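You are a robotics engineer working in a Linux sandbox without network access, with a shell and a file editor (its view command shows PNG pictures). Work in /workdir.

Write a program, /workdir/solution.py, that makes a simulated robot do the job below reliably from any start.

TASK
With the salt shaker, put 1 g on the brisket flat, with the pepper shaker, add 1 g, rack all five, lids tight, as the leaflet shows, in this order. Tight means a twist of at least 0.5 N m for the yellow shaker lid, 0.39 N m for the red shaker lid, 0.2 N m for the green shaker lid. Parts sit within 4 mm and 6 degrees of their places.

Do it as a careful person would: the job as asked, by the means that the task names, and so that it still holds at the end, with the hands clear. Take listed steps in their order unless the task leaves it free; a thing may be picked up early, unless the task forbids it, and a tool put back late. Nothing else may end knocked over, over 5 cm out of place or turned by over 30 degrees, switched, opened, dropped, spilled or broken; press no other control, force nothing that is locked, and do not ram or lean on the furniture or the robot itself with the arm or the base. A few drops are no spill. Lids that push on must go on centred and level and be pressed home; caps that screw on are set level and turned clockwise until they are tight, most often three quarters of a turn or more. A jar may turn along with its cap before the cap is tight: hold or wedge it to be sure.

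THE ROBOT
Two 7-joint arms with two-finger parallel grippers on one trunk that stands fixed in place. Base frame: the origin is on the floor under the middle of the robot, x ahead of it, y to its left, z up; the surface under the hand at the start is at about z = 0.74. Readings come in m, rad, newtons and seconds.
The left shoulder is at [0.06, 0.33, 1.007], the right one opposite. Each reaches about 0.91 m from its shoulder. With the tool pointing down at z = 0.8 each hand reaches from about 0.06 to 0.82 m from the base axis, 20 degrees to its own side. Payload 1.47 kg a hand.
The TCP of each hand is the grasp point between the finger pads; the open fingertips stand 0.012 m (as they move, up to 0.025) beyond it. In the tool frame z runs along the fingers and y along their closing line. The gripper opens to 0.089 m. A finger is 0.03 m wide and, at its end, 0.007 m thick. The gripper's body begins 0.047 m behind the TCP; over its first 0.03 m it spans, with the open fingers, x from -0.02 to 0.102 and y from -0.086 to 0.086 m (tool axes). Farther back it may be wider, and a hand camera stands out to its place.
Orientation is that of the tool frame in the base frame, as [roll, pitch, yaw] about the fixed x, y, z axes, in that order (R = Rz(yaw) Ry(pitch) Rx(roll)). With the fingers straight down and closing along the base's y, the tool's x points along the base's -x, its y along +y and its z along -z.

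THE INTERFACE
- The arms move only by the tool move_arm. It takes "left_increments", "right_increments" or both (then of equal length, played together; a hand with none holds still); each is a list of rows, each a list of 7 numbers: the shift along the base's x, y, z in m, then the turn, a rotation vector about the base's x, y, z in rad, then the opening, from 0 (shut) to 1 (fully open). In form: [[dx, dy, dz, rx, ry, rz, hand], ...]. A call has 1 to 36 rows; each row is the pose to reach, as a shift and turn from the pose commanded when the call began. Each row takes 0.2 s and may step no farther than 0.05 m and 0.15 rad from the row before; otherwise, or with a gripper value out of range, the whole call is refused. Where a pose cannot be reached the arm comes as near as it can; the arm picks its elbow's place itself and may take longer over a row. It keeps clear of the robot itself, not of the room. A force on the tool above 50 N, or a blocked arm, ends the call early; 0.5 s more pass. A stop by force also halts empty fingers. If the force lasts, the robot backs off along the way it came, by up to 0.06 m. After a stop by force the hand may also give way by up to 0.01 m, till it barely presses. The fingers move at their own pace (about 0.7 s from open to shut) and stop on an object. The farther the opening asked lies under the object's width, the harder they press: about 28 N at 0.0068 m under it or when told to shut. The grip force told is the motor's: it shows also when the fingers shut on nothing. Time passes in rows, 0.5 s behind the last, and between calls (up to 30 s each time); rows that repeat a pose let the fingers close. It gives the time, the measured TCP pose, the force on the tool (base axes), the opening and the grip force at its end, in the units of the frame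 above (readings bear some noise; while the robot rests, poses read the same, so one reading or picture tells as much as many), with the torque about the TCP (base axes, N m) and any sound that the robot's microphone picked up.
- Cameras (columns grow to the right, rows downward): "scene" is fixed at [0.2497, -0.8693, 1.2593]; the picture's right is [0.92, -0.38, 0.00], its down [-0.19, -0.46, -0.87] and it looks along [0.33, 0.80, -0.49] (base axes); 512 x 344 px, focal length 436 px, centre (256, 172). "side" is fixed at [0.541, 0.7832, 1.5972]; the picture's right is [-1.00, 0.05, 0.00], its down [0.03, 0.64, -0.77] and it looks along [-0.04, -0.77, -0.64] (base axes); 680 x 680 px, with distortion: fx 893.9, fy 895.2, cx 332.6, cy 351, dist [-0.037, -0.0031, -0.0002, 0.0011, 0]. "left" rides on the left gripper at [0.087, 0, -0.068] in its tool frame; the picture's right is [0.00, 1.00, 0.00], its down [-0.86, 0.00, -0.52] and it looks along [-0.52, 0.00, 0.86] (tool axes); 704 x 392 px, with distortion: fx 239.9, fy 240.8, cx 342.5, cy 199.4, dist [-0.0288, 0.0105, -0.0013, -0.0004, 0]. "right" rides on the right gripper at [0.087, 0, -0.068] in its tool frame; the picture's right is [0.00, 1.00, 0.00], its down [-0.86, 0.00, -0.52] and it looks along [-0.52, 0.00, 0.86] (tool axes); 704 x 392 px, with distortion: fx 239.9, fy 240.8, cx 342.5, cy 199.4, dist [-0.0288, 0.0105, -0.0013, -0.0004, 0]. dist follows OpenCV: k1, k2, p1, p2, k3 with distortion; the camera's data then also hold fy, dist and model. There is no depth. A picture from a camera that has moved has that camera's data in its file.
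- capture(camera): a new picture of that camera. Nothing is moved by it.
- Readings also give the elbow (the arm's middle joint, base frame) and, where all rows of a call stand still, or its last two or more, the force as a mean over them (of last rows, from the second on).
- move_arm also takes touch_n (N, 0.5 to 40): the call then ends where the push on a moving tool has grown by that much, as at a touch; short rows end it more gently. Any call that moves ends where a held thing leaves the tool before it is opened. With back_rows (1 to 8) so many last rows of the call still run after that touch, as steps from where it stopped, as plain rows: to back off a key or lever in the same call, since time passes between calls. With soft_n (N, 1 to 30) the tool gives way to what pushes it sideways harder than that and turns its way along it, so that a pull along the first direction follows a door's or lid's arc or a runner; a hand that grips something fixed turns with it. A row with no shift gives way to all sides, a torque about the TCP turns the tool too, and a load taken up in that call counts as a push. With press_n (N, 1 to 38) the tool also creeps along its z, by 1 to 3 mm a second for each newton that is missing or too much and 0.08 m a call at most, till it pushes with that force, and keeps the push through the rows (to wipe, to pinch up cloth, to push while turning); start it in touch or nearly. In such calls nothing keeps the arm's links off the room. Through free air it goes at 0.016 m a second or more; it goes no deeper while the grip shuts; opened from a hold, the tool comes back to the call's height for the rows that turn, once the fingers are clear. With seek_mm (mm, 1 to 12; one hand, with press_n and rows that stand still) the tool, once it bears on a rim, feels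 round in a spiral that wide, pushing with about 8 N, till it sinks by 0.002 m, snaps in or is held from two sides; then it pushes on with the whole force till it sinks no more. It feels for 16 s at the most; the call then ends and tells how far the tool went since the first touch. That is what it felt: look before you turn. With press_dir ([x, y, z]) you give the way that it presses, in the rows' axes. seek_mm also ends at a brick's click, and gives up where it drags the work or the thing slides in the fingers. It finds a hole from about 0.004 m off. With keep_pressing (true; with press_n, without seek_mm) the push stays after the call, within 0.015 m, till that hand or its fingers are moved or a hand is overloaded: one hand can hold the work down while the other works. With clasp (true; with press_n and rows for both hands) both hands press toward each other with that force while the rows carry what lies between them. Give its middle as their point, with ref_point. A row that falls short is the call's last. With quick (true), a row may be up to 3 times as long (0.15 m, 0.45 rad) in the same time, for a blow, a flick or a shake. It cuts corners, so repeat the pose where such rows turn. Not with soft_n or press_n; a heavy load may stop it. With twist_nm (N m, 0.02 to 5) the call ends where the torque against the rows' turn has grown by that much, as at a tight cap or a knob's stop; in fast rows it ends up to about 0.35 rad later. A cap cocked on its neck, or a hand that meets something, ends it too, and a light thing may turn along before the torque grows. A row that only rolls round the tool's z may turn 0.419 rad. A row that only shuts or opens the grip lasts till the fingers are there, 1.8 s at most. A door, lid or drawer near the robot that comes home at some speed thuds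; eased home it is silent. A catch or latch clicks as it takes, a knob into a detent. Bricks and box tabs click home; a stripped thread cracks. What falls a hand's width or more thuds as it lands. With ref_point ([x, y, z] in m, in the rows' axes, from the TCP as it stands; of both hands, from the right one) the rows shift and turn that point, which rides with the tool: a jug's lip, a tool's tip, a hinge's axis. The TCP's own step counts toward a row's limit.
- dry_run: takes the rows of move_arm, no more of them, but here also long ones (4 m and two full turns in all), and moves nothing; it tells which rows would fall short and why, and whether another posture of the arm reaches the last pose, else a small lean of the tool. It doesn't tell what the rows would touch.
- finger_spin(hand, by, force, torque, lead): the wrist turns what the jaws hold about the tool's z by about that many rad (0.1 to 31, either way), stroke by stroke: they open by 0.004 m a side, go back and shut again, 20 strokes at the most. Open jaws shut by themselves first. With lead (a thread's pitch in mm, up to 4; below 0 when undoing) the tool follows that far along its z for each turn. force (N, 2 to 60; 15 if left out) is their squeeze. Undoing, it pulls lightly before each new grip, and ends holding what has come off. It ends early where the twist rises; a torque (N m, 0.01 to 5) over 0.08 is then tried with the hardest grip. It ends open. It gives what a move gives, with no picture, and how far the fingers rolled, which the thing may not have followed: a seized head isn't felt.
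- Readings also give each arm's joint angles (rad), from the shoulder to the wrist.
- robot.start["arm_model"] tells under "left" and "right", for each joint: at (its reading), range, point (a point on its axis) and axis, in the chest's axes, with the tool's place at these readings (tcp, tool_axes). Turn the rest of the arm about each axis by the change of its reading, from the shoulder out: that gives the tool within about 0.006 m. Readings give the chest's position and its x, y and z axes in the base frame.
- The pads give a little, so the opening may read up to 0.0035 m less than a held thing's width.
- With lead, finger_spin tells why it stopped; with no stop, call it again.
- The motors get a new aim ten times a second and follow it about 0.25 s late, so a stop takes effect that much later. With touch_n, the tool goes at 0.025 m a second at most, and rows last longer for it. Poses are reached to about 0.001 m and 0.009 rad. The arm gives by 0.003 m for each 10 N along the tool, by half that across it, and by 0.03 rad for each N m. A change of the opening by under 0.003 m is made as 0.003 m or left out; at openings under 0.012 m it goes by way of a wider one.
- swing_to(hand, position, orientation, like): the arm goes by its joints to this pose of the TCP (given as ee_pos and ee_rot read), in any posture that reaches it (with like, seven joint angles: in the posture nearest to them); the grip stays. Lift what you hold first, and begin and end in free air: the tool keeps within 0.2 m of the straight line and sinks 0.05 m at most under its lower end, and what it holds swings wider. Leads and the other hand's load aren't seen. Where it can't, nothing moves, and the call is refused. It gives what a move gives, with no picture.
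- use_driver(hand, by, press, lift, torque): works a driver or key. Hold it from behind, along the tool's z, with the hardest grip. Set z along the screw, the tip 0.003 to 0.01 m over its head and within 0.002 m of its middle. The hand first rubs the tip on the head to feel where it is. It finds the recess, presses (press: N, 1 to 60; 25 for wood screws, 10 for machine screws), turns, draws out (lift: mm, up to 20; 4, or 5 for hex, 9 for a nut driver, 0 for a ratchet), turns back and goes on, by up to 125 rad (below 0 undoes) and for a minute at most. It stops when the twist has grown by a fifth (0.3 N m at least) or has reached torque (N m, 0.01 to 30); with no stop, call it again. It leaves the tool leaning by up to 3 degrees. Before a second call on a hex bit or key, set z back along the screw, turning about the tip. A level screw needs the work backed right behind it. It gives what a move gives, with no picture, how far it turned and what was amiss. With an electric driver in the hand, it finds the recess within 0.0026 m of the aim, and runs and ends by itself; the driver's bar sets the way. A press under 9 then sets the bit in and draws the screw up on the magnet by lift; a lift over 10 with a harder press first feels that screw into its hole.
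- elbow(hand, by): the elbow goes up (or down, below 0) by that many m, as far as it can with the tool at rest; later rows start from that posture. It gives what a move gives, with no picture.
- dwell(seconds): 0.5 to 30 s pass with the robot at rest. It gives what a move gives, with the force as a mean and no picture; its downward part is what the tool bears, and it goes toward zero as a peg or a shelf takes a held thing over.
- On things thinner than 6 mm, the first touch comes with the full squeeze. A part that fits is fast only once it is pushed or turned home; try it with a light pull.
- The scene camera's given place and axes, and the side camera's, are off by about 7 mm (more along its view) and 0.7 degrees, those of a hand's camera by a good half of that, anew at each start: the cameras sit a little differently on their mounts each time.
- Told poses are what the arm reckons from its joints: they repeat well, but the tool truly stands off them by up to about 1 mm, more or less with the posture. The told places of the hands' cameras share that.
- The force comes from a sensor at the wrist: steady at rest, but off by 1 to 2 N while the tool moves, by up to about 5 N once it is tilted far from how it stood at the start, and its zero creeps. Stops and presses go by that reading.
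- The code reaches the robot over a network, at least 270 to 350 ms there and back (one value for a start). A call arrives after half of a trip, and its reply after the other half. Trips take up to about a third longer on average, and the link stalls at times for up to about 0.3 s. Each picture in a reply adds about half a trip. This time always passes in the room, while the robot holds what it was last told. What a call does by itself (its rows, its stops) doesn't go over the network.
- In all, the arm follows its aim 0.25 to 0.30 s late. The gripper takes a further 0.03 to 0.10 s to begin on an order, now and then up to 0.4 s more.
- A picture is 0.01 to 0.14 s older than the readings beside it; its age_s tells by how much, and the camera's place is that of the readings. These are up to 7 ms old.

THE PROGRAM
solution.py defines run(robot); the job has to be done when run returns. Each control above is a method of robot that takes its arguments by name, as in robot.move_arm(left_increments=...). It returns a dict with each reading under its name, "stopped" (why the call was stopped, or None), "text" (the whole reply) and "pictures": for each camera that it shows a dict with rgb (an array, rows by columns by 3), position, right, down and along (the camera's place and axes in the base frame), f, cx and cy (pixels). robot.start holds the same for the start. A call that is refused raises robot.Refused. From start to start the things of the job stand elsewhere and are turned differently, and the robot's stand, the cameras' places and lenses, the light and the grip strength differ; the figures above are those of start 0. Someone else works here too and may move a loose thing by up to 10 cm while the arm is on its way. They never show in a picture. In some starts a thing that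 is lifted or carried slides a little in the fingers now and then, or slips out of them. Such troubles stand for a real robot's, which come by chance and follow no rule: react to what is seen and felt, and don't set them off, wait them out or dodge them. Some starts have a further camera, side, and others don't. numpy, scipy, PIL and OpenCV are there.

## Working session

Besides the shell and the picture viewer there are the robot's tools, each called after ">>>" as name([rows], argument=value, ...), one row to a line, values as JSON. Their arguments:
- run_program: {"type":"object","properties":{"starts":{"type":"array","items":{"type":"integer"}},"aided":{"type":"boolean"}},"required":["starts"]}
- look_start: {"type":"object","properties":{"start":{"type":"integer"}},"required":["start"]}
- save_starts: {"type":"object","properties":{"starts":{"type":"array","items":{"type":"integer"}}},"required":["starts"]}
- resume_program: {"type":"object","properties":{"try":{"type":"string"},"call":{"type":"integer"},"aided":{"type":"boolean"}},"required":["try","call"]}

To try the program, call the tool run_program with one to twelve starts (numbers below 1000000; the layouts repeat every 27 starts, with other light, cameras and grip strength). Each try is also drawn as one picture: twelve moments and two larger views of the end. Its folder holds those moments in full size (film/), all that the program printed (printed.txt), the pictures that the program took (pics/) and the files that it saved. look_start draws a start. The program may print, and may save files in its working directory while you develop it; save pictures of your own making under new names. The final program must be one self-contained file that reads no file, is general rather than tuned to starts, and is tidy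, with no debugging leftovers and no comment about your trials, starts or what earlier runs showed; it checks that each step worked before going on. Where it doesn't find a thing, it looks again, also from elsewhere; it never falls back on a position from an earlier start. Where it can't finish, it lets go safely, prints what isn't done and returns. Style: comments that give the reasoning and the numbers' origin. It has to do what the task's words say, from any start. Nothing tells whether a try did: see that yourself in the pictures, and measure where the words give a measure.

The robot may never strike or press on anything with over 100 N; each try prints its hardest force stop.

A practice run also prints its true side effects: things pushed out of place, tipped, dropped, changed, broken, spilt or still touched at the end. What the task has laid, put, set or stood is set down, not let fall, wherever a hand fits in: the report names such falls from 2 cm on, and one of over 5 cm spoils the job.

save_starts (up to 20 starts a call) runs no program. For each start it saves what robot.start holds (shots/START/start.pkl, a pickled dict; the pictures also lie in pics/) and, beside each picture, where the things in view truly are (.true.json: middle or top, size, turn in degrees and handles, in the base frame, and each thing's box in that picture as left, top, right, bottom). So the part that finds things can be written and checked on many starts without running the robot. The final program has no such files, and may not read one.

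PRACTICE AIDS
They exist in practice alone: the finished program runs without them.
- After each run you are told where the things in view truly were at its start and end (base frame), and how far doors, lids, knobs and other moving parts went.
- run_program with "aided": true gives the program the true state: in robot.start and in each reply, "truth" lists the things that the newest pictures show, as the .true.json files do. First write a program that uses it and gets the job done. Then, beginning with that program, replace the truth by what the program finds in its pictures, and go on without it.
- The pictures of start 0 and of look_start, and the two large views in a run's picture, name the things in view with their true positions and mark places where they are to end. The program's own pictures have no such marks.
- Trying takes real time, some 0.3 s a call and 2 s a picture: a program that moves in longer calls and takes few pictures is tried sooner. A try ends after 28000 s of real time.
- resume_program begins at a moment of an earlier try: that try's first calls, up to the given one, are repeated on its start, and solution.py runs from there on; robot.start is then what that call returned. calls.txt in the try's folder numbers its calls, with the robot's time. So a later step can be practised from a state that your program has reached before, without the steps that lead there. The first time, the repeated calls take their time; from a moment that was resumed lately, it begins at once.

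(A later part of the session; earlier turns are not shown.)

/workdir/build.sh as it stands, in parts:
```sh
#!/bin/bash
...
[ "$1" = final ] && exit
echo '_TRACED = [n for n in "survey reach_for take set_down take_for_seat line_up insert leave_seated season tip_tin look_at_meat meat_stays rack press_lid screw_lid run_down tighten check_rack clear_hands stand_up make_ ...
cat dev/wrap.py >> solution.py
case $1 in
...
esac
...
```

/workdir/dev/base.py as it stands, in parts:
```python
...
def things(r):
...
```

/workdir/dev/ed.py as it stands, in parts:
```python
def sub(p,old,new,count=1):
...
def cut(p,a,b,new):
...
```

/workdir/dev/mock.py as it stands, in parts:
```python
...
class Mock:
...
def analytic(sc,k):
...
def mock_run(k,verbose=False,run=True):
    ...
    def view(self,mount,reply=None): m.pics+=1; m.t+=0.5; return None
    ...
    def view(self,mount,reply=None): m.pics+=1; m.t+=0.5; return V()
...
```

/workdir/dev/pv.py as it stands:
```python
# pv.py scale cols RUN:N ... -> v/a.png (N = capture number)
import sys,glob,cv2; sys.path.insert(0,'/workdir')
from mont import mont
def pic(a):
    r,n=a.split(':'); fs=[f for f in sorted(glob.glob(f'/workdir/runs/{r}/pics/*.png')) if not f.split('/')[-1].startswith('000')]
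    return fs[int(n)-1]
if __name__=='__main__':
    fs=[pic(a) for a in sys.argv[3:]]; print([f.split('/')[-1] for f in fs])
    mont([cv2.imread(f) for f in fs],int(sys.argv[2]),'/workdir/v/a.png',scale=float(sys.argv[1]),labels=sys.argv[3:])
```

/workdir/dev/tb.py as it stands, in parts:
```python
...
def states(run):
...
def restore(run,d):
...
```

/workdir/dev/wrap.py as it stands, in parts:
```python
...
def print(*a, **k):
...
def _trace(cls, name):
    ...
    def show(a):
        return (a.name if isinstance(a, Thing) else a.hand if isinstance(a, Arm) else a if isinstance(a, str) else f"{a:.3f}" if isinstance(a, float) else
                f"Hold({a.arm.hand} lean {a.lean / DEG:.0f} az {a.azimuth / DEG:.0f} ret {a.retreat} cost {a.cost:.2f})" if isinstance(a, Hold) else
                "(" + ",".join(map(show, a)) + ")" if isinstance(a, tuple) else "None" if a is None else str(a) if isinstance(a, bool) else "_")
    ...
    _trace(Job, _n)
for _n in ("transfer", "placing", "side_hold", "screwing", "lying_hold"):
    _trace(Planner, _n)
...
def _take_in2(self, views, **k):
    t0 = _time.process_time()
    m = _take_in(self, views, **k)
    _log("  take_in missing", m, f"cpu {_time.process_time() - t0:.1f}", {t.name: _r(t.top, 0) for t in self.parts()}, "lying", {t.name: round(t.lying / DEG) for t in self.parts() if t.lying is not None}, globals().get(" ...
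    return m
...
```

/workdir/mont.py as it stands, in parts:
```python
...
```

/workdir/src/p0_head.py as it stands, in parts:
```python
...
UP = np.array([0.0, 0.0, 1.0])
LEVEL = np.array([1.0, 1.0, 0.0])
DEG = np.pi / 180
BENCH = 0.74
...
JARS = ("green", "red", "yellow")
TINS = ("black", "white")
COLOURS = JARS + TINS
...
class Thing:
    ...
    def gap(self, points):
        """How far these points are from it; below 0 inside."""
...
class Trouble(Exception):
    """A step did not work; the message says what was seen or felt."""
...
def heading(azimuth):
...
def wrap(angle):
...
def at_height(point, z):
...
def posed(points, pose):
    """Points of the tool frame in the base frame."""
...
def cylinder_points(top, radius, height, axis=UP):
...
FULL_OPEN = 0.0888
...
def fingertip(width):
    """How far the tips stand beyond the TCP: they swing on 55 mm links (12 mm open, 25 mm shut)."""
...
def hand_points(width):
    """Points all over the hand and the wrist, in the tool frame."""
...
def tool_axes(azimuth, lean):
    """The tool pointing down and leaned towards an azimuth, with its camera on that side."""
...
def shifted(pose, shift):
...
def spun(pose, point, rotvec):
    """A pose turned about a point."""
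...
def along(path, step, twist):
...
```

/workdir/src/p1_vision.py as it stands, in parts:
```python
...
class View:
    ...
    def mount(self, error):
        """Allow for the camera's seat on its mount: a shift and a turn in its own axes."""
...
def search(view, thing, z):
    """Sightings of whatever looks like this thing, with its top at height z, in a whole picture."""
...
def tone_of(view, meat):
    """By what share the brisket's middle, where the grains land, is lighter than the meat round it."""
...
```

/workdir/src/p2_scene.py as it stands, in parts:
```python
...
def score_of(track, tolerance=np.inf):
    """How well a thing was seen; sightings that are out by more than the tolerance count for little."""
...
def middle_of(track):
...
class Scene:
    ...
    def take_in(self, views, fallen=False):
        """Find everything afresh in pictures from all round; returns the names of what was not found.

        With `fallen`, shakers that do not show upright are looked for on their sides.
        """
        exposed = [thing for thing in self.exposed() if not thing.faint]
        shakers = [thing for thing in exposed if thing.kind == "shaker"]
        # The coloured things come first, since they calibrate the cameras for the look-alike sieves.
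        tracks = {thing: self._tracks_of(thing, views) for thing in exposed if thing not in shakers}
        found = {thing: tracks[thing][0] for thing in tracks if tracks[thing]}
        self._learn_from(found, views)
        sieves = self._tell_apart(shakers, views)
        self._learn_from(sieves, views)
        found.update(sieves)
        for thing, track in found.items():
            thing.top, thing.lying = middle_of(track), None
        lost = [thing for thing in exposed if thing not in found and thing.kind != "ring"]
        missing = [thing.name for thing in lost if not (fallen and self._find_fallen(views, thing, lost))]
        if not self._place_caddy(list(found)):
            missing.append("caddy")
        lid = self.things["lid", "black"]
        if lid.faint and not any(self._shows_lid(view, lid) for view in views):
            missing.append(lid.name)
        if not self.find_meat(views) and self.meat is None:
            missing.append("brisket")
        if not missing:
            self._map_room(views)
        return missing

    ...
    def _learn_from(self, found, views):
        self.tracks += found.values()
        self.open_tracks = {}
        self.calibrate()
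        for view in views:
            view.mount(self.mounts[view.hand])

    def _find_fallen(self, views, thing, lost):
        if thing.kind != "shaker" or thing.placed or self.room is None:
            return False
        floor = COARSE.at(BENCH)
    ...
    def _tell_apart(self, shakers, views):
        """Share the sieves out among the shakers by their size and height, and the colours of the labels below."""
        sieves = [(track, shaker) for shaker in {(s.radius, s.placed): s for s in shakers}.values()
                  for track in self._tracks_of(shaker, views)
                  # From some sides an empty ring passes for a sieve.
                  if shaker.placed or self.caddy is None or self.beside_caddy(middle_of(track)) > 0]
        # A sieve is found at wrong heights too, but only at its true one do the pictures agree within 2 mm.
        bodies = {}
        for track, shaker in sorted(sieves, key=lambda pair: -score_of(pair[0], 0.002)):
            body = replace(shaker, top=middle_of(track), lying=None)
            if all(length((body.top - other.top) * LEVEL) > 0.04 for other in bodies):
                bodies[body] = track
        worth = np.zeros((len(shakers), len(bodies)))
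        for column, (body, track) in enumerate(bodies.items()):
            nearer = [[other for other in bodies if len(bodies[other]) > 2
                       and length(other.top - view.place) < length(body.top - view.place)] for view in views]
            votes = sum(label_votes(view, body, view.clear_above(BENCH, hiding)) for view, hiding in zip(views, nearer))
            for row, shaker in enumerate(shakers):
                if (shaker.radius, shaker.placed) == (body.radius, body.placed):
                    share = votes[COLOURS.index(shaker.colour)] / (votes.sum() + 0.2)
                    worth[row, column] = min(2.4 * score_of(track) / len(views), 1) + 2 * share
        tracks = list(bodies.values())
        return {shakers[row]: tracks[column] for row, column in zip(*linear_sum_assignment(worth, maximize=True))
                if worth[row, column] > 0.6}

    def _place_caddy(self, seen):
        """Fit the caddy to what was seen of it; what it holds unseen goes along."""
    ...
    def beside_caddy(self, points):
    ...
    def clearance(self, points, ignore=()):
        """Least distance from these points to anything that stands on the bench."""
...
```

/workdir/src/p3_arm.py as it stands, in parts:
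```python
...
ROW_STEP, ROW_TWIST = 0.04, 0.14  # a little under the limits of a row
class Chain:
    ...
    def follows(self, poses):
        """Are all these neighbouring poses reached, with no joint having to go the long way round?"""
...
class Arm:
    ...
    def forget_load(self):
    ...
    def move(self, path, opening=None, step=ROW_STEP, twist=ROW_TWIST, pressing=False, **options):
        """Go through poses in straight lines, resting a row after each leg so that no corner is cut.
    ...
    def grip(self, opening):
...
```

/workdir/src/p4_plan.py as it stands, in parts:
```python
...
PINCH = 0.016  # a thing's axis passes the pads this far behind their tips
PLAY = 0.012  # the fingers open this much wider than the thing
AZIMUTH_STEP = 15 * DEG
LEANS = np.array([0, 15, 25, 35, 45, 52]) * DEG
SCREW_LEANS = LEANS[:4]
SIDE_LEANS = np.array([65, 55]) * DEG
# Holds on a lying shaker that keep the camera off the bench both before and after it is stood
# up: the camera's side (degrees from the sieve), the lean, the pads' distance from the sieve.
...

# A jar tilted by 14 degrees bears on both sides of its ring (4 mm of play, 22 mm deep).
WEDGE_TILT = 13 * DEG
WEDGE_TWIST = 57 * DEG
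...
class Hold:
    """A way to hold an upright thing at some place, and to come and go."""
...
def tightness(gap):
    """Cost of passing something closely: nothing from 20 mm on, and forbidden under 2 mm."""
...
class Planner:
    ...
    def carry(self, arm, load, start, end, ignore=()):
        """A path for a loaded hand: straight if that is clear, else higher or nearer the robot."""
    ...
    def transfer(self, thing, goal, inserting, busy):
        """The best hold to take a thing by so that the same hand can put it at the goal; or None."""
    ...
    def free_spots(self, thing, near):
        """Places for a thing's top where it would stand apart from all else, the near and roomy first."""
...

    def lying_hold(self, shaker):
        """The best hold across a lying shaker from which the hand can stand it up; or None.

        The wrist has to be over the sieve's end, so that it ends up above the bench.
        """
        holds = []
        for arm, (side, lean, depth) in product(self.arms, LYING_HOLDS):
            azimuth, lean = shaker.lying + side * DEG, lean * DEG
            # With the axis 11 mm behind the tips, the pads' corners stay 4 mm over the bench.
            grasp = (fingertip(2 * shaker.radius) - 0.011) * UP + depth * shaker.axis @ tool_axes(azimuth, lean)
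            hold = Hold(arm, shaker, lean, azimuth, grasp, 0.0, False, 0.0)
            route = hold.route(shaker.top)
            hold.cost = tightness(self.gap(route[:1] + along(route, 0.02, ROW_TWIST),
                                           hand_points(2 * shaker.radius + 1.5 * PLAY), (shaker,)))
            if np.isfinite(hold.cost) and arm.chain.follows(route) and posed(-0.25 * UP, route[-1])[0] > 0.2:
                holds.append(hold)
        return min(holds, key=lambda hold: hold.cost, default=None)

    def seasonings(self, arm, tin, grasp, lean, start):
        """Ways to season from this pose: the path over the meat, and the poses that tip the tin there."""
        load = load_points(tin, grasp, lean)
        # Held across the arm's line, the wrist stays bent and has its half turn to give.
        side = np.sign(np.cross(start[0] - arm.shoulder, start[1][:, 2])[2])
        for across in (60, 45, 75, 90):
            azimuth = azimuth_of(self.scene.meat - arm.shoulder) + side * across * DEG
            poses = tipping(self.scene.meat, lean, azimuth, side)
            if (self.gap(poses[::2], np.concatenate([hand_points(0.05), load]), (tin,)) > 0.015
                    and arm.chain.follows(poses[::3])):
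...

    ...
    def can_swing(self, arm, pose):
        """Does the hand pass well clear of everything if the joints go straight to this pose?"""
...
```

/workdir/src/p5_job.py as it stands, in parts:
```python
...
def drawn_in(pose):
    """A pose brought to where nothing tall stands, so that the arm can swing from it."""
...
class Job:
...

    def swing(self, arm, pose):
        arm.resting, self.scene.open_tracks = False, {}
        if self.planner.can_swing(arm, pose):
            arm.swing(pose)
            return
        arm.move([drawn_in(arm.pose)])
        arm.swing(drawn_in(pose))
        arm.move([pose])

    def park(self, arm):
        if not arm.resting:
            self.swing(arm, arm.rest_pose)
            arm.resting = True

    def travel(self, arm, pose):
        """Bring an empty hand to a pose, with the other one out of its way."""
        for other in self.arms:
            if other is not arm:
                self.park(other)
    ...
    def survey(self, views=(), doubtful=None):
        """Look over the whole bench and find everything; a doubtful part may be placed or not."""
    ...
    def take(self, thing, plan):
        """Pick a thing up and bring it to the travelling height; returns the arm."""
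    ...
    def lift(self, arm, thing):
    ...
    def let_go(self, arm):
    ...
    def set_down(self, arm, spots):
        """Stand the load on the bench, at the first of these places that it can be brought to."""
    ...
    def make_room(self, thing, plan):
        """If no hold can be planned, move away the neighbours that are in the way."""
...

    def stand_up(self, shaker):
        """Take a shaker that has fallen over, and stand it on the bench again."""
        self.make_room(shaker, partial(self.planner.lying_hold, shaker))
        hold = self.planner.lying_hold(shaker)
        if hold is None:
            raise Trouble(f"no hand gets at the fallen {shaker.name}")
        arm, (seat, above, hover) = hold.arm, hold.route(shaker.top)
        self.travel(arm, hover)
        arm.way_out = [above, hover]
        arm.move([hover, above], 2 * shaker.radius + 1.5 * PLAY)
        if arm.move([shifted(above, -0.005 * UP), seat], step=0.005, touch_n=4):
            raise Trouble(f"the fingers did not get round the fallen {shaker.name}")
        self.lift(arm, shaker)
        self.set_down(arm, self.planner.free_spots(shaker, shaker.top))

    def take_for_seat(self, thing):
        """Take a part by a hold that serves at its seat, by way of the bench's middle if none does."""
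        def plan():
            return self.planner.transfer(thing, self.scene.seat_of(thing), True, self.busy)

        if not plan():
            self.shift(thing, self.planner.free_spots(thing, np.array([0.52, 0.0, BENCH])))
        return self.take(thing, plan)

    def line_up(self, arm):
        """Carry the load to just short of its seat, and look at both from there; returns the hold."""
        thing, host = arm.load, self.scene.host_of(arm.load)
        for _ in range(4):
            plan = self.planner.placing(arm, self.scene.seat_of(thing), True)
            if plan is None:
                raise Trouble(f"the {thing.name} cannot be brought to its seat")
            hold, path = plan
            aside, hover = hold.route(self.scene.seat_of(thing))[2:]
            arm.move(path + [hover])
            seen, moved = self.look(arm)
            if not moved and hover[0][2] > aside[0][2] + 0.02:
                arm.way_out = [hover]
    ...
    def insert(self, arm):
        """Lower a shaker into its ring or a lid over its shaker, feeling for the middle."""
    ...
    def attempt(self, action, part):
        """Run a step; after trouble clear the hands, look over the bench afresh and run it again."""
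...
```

View /workdir/v/a.png

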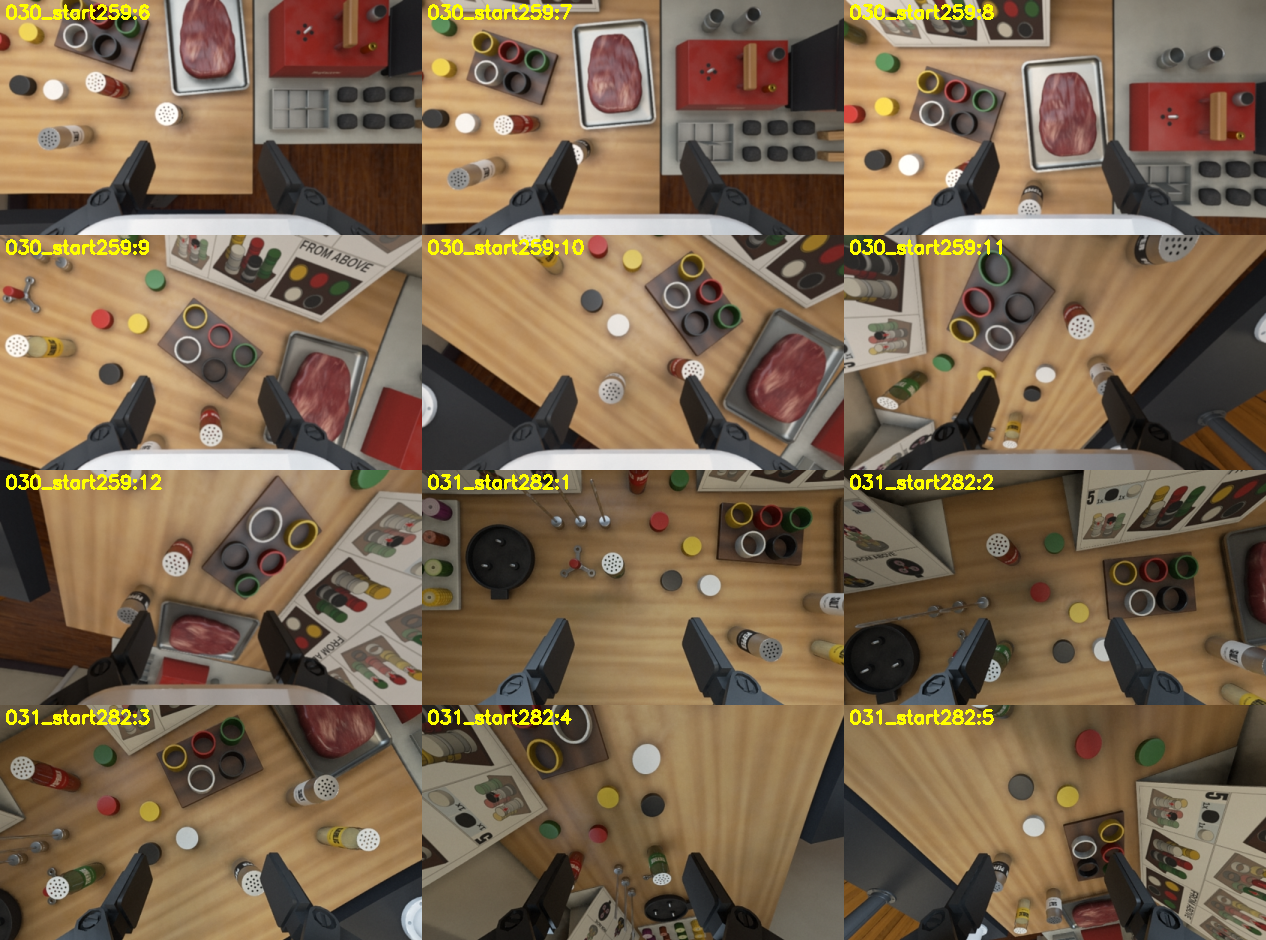

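```bash
cd /workdir && python3 - <<'E'
import sys; sys.path.insert(0,'dev')
from ed import sub,cut
cut(2,'''        self._learn_from(found, views)
''','''        lost = [thing''','''        self._learn_from(found, views)
        self._place_caddy(list(found))
        sieves = self._tell_apart(shakers, views)
        self._learn_from(sieves, views)
        found.update(sieves)
''')
sub(2,'''            view.mount(self.mounts[view.hand])

    def _find_fallen''','''            view.mount(self.mounts[view.hand])
        for thing, track in found.items():
            thing.top, thing.lying = middle_of(track), None

    def _find_fallen''')
sub(2,"min(2.4 * score_of(track) / len(views), 1)","min(2.8 * score_of(track, 0.002) / len(views), 1)")
# swing fallback
cut(5,"    def swing(self, arm, pose):","    def park(self",'''    def swing(self, arm, pose):
        arm.resting, self.scene.open_tracks = False, {}
        try:
            self.swing_clear(arm, pose)
        except self.robot.Refused:
            # The robot refuses a swing that would stray far from the straight line; two shorter ones do not.
            self.swing_clear(arm, arm.rest_pose)
            self.swing_clear(arm, pose)

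    def swing_clear(self, arm, pose):
        if self.planner.can_swing(arm, pose):
            arm.swing(pose)
            return
        arm.move([drawn_in(arm.pose)])
        arm.swing(drawn_in(pose))
        arm.move([pose])

''')
# lying holds
cut(4,"# Holds on a lying shaker that keep","\n# A jar tilted by",'''# Holds on a lying shaker: the camera's side (degrees from the sieve), the lean, the pads' distance from the
# sieve.  To stand it up, the wrist has to be over the sieve's end, so that it ends up above the bench.
RIGHTING_HOLDS = [(0, -25, 0.045), (0, -25, 0.033), (0, -15, 0.04),
                  (180, 45, 0.045), (180, 45, 0.033), (180, 35, 0.033)]
TURNING_HOLDS = list(product((0, 180), (0, 25, -20, 40), (0.048, 0.03, 0.068)))
''')
cut(4,"    def lying_hold(self, shaker):","    def seasonings(self",'''    def lying_holds(self, shaker, top, facing, kinds):
        """Holds of these kinds across a shaker that lies here with its sieve facing that way, the best first."""
        holds = []
        for arm, (side, lean, depth) in product(self.arms, kinds):
            azimuth, lean = facing + side * DEG, lean * DEG
            # With the axis 11 mm behind the tips, the pads' corners stay 4 mm over the bench.
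            grasp = (fingertip(2 * shaker.radius) - 0.011) * UP + depth * heading(facing) @ tool_axes(azimuth, lean)
            hold = Hold(arm, shaker, lean, azimuth, grasp, 0.0, False, 0.0)
            hold.cost = self._lying_cost(hold, top)
            holds.append(hold)
        return sorted((hold for hold in holds if np.isfinite(hold.cost)), key=lambda hold: hold.cost)

    def _lying_cost(self, hold, top):
        route = hold.route(top)
        cost = tightness(self.gap(route[:1] + along(route, 0.02, ROW_TWIST),
                                  hand_points(2 * hold.thing.radius + LYING_PLAY), (hold.thing,)))
        reached = np.isfinite(cost) and posed(-0.25 * UP, route[-1])[0] > 0.2 and hold.arm.chain.follows(route)
        return cost if reached else np.inf

    def turning(self, shaker):
        """How to lay a lying shaker so that it can then be stood up; or None.

        Gives the hold to take it by, the path to its new place, the route down, and its top and facing there.
        """
        picks = self.lying_holds(shaker, shaker.top, shaker.lying, TURNING_HOLDS)[:6]
        spots = self.free_spots(shaker, shaker.top)[:40:4] if picks else []
        for spot, swing in product(spots, DEG * np.array([0, 40, -40, 80, -80, 120, -120])):
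            facing = shaker.lying + swing
            top = at_height(spot, shaker.top[2]) + shaker.height / 2 * heading(facing)
            body = cylinder_points(top, shaker.radius, shaker.height, heading(facing))
            if self.scene.clearance(body, (shaker,)) < 0.015 or not any(
                    hold.cost < 1 for hold in self.lying_holds(shaker, top, facing, RIGHTING_HOLDS)):
                continue
            for pick in picks:
                place = replace(pick, azimuth=pick.azimuth + swing)
                route = place.route(top)
                path = np.isfinite(self._lying_cost(place, top)) and self.carry(
                    pick.arm, (body - route[0][0]) @ route[0][1], pick.route(shaker.top)[-1], route[-1], (shaker,))
                if path:
                    return pick, path, route, top, facing
        return None

''')
sub(4,'''PLAY = 0.012  # the fingers open this much wider than the thing
''','''PLAY = 0.012  # the fingers open this much wider than the thing
LYING_PLAY = 0.018  # and this much for a fallen shaker, whose place is known less well
''')
cut(5,"    def stand_up(self, shaker):","    def take_for_seat(self",'''    def stand_up(self, shaker):
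        """Take a shaker that has fallen over, and stand it on the bench again."""
        def holds():
            return self.planner.lying_holds(shaker, shaker.top, shaker.lying, RIGHTING_HOLDS)

        self.make_room(shaker, lambda: holds() or self.planner.turning(shaker))
        if not holds():
            self.lay_round(shaker)
        if not holds():
            raise Trouble(f"no hand gets at the fallen {shaker.name}")
        self.set_down(self.take_lying(holds()[0]), self.planner.free_spots(shaker, shaker.top))

    def lay_round(self, shaker):
        """Lay a fallen shaker at a place and in a direction from which a hand can stand it up."""
        plan = self.planner.turning(shaker)
        if plan:
            hold, path, route, top, facing = plan
            arm = self.take_lying(hold)
            arm.move(path + [route[1]])
            arm.way_out = route[1:]
            arm.move([shifted(route[0], -0.006 * UP)], step=0.005, touch_n=3)
            self.let_go(arm)
            shaker.top, shaker.lying = top, facing

    def take_lying(self, hold):
        arm, shaker = hold.arm, hold.thing
        seat, above, hover = hold.route(shaker.top)
        self.travel(arm, hover)
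        arm.way_out = [above, hover]
        arm.move([hover, above], 2 * shaker.radius + LYING_PLAY)
        if arm.move([shifted(above, -0.005 * UP), seat], step=0.005, touch_n=4):
            raise Trouble(f"the fingers did not get round the fallen {shaker.name}")
        self.lift(arm, shaker)
        return arm

''')
p='dev/wrap.py'; s=open(p).read(); s=s.replace('"screwing", "lying_hold")','"screwing", "turning")').replace('globals().get("DBG"), ','')
s=s.replace('f"{a:.3f}" if isinstance(a, float)','f"{a:.3f}" if isinstance(a, (float, np.floating))'); open(p,'w').write(s)
E
sed -i 's/stand_up make_room/stand_up lay_round take_lying make_room/' build.sh; ./build.sh full
cat > dev/t_mc.py <<'E'
import sys
A=sys.argv[1:]; sys.argv=['x']
exec(open('/workdir/dev/mock.py').read().split("if __name__")[0])
import collections
C=collections.Counter()
for k in map(int,A):
    job,m=mock_run(k,run=False); sc=job.scene; analytic(sc,k); pl=job.planner; rng=np.random.default_rng(k); out=[]
    for c in COLOURS:
        t=sc.things['shaker',c]; home=t.top.copy()
        for rep in range(2):
            for _ in range(200):
                az=rng.uniform(-np.pi,np.pi); mid=at_height(home,BENCH+t.radius)+rng.uniform(0.05,0.09)*heading(az)+rng.normal(0,0.02,3)*LEVEL
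                az+=rng.normal(0,0.4); top=mid+t.height/2*heading(az)
                if sc.clearance(cylinder_points(top,t.radius,t.height,heading(az)),(t,))>0.0 and mid[0]>0.33: break
            else: continue
            t.top,t.lying=top,az; t0=time.time()
            H=lambda: pl.lying_holds(t,t.top,t.lying,RIGHTING_HOLDS)
            if H(): r='direct'
            elif pl.turning(t): r='turn'
            else:
                moved=[]; job.shift=lambda o,s: moved.append(o)
                job.make_room(t,lambda: H() or pl.turning(t))
                r='room' if moved else 'NONE' if not pl.lying_holds(t,t.top,t.lying,TURNING_HOLDS) else 'NOPLACE'
            C[r]+=1
            if r[0]=='N': out.append(f"{r}:{c[:2]}{mid[:2].round(2)}az{az/DEG:.0f}gap{sc.clearance(cylinder_points(top,t.radius,t.height,heading(az)),(t,))*1e3:.0f}cad{sc.beside_caddy(cylinder_points(top,t.radius,t.height,heading(az))).min()*1e3:.0f} cpu{time.time()-t0:.0f}")
            t.top,t.lying=home,None
    print(k,*out,flush=True)
print(C)
E
(OMP_NUM_THREADS=1 timeout 570 python3 dev/t_mc.py $(seq 0 13) > v/mc1.txt 2>&1 & OMP_NUM_THREADS=1 timeout 570 python3 dev/t_mc.py $(seq 14 26) > v/mc2.txt 2>&1; wait); cat v/mc1.txt v/mc2.txt
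```

```text
0 NONE:gr[0.73 0.16]az30gap12cad222 cpu4 NONE:bl[ 0.47 -0.31]az-152gap3cad65 cpu1
1 NONE:gr[0.95 0.15]az14gap7cad163 cpu1
2 NONE:re[0.86 0.09]az-101gap32cad108 cpu6 NONE:re[0.91 0.16]az47gap75cad196 cpu4
3 NONE:gr[0.85 0.31]az-16gap62cad241 cpu5
4 NOPLACE:re[0.87 0.2 ]az0gap61cad156 cpu22 NONE:re[0.9  0.17]az-49gap57cad163 cpu5
5 NONE:gr[0.77 0.21]az-50gap24cad164 cpu9
6 NONE:re[0.72 0.19]az-42gap7cad185 cpu6
7 NONE:ye[0.8  0.19]az25gap16cad261 cpu2
8 NONE:gr[0.89 0.22]az46gap87cad191 cpu6
9
10 NONE:re[0.74 0.2 ]az-15gap12cad212 cpu6
11 NONE:gr[0.87 0.14]az54gap63cad151 cpu5 NONE:gr[0.8  0.11]az99gap14cad92 cpu6 NONE:re[0.68 0.22]az-19gap12cad208 cpu5
12 NONE:re[0.78 0.32]az100gap27cad216 cpu3 NONE:re[0.73 0.3 ]az-186gap18cad220 cpu4 NONE:wh[ 0.5  -0.24]az-86gap7cad83 cpu1
13
Counter({'direct': 67, 'turn': 40, 'NONE': 18, 'room': 14, 'NOPLACE': 1})
14 NONE:gr[0.83 0.22]az74gap28cad244 cpu9 NONE:gr[0.86 0.23]az61gap50cad271 cpu5
15 NONE:gr[0.85 0.3 ]az57gap54cad205 cpu6 NONE:gr[0.83 0.32]az127gap32cad229 cpu4
16 NONE:gr[0.96 0.21]az15gap112cad234 cpu6 NONE:gr[0.83 0.21]az119gap47cad187 cpu4
17
18
19 NONE:gr[0.88 0.07]az-55gap12cad149 cpu3
20 NONE:gr[0.83 0.12]az-90gap38cad112 cpu6 NONE:gr[0.78 0.16]az-60gap17cad134 cpu4
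21
22
23
24
25
26 NONE:re[0.71 0.28]az-13gap19cad185 cpu9 NONE:re[0.79 0.35]az38gap9cad241 cpu1
Counter({'direct': 61, 'turn': 48, 'NONE': 11, 'room': 10})
```

```bash
cd /workdir && grep -h -B1 'see_load False' runs/031_*/log.txt | grep -v '^--' | paste - - | cut -c1-150; cat > dev/t_tone.py <<'E'
exec(open('/workdir/dev/tb.py').read())
from pv import pic
import re
for d in sorted(glob.glob('runs/'+sys.argv[1])):
    run=d.split('/')[1]; S,T=states(run); n=None; out=[]
    for l in open(d+'/log.txt'):
        m=re.search(r'capture \w+ #(\d+)',l)
        if m: n=int(m[1])
        if l.startswith('< look_at_meat'):
            sc,v=restore(run,S[n]); out.append(tone_of(v,sc.meat))
    print(run,np.round(out,3),np.round(np.diff(out),3))
E
python3 dev/t_tone.py '031_*'
```

```text
  140 capture right #36	  see_load False off [-1.6,-1.7,-1.4] err ('[1.2,1.0,-1.4]', 2)
  143 capture right #37	  see_load False off [-1.6,-1.7,-1.4] err ('[-1.1,1.4,-1.2]', 1)
  171 capture right #43	  see_load False off [-0.1,-1.2,0.2] err ('[1.2,0.4,0.0]', 3)
  122 capture right #30	  see_load False off [-0.6,0.4,0.1] err ('[-1.6,-1.3,2.9]', 3)
  125 capture right #31	  see_load False off [-0.6,0.4,0.1] err ('[-0.4,-1.1,2.8]', 4)
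  164 capture right #41	  see_load False off [-0.4,1.6,0.5] err ('[-0.5,-0.6,-2.3]', 2)
  204 capture right #49	  see_load False off [-0.3,1.5,1.6] err ('[-0.3,-1.6,-1.4]', 4)
  119 capture right #31	  see_load False off [-0.3,0.1,0.4] err ('[0.4,-0.2,-2.0]', 4)
  122 capture right #32	  see_load False off [-0.3,0.1,0.4] err ('[0.2,0.4,-1.6]', 4)
031_start270 [-0.104 -0.006 -0.117] [ 0.098 -0.111]
031_start273 [-0.075  0.007 -0.126] [ 0.082 -0.133]
031_start277 [-0.193 -0.118 -0.215] [ 0.075 -0.098]
031_start279 [-0.123 -0.028 -0.144] [ 0.095 -0.116]
031_start282 [-0.046  0.054 -0.07 ] [ 0.1   -0.123]
031_start285 [-0.036  0.046 -0.036] [ 0.082 -0.082]
031_start287 [-0.128] []
031_start289 [-0.171 -0.104 -0.179] [ 0.067 -0.075]
031_start293 [-0.061  0.011 -0.067] [ 0.072 -0.077]
031_start294 [-0.065 -0.01  -0.108] [ 0.055 -0.097]
031_start295 [-0.118 -0.028 -0.141] [ 0.09  -0.113]
031_start296 [-0.089 -0.006 -0.114] [ 0.083 -0.109]
```

```bash
cd /workdir && python3 - <<'E'
import sys; sys.path.insert(0,'dev')
from ed import sub,cut
sub(5,'{"white": 0.02, "black": -0.02}','{"white": 0.016, "black": -0.017}')
E
cat > dev/m_topple.py <<'E'
def _main(job):
    job.survey([arm.view(job.scene.mounts[arm.hand], job.robot.start) for arm in job.arms])
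    sc = job.scene
    rng = np.random.default_rng(int(abs(sc.caddy[0]) * 1e6))
    near = lambda cs: sorted((sc.things["shaker", c] for c in cs), key=lambda t: t.top[0] + 0.15 * rng.random())[0]
    for thing in (near(JARS), near(TINS)):
        try:
            arm = job.take(thing, lambda: job.planner.transfer(thing, thing.top, False, job.busy))
            up = arm.pose
            way = heading(rng.uniform(-1.2, 1.2) + np.pi / 2)
            arm.move([shifted(spun(up, up[0], 0.55 * way), -0.06 * UP * (up[0][0] < 0.62))])
            arm.forget_load()
            arm.grip(FULL_OPEN)
            arm.move([up])
        except Trouble as e:
            print("T", e)
    first = [1]
    def action():
        if first:
            first.pop()
            raise Trouble("test")
    job.attempt(action, None)
    print("RECOVERED")
E
./build.sh dev/m_topple.py; (OMP_NUM_THREADS=1 timeout 570 python3 dev/t_sv.py '030_start259' '031_start29[35]' '031_start282' > v/sv1.txt 2>&1 & OMP_NUM_THREADS=1 timeout 570 python3 dev/t_sv.py '026_start9[479]' '031_start27[37]' '030_start256' > v/sv2.txt 2>&1; wait); cat v/sv1.txt v/sv2.txt
```

```text
030_start259 1 [] maxerr 1.3 gr4/3.2 re8/6.2 ye6/5.3 bl3/2.3 wh4/3.8 
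030_start259 19 [] maxerr 1.2 gr4/3.3 re8/6.6 ye5/4.5 bl4/3.2 wh4/3.6 
031_start293 1 [] maxerr 1.4 gr9/8.1 re6/5.8 ye10/8.8 bl5/4.7 wh5/4.6 
031_start293 48 [] maxerr 1.7 gr4/3.7 re6/5.7 ye10/8.7 bl6/5.2 wh5/4.6 
031_start293 72 [] maxerr 1.7 gr5/4.2 re6/5.7 ye10/8.7 bl6/5.4 wh5/4.6 
031_start295 1 [] maxerr 1.5 gr6/5.5 re7/5.8 ye8/6.5 bl7/6.0 wh8/6.8 
031_start295 87 [] maxerr 1.7 bl6/5.2 wh9/8.1 
031_start295 101 [] maxerr 1.6 bl6/5.1 wh9/7.6 
031_start282 1 [] maxerr 2.0 gr4/3.1 re2/2.0 ye4/3.4 bl5/2.9 wh6/5.1 
031_start282 14 [] maxerr 1.8 gr3/2.9 re2/1.9 ye4/3.4 bl5/3.5 wh6/5.6 
026_start94 1 [] maxerr 1.1 gr10/8.4 re4/3.4 ye7/6.3 bl4/3.0 wh6/4.7 
026_start97 1 [] maxerr 1.5 gr4/2.8 re7/5.9 ye6/4.4 bl3/2.4 wh4/3.1 
026_start99 1 [] maxerr 0.7 gr4/2.2 re5/4.1 ye3/2.9 bl7/6.4 wh9/7.0 
031_start273 1 [] maxerr 1.6 gr2/2.0 re4/3.1 ye4/3.0 bl7/5.2 wh6/5.0 
031_start273 58 [] maxerr 1.1 gr9/6.5 re11/8.0 ye4/3.3 bl7/5.0 wh6/5.1 
031_start277 1 [] maxerr 1.6 gr11/9.2 re9/7.0 ye6/5.5 bl6/4.7 wh5/3.6 
030_start256 1 [] maxerr 1.0 gr10/8.8 re6/5.5 ye7/6.7 bl3/2.9 wh7/6.2 
```

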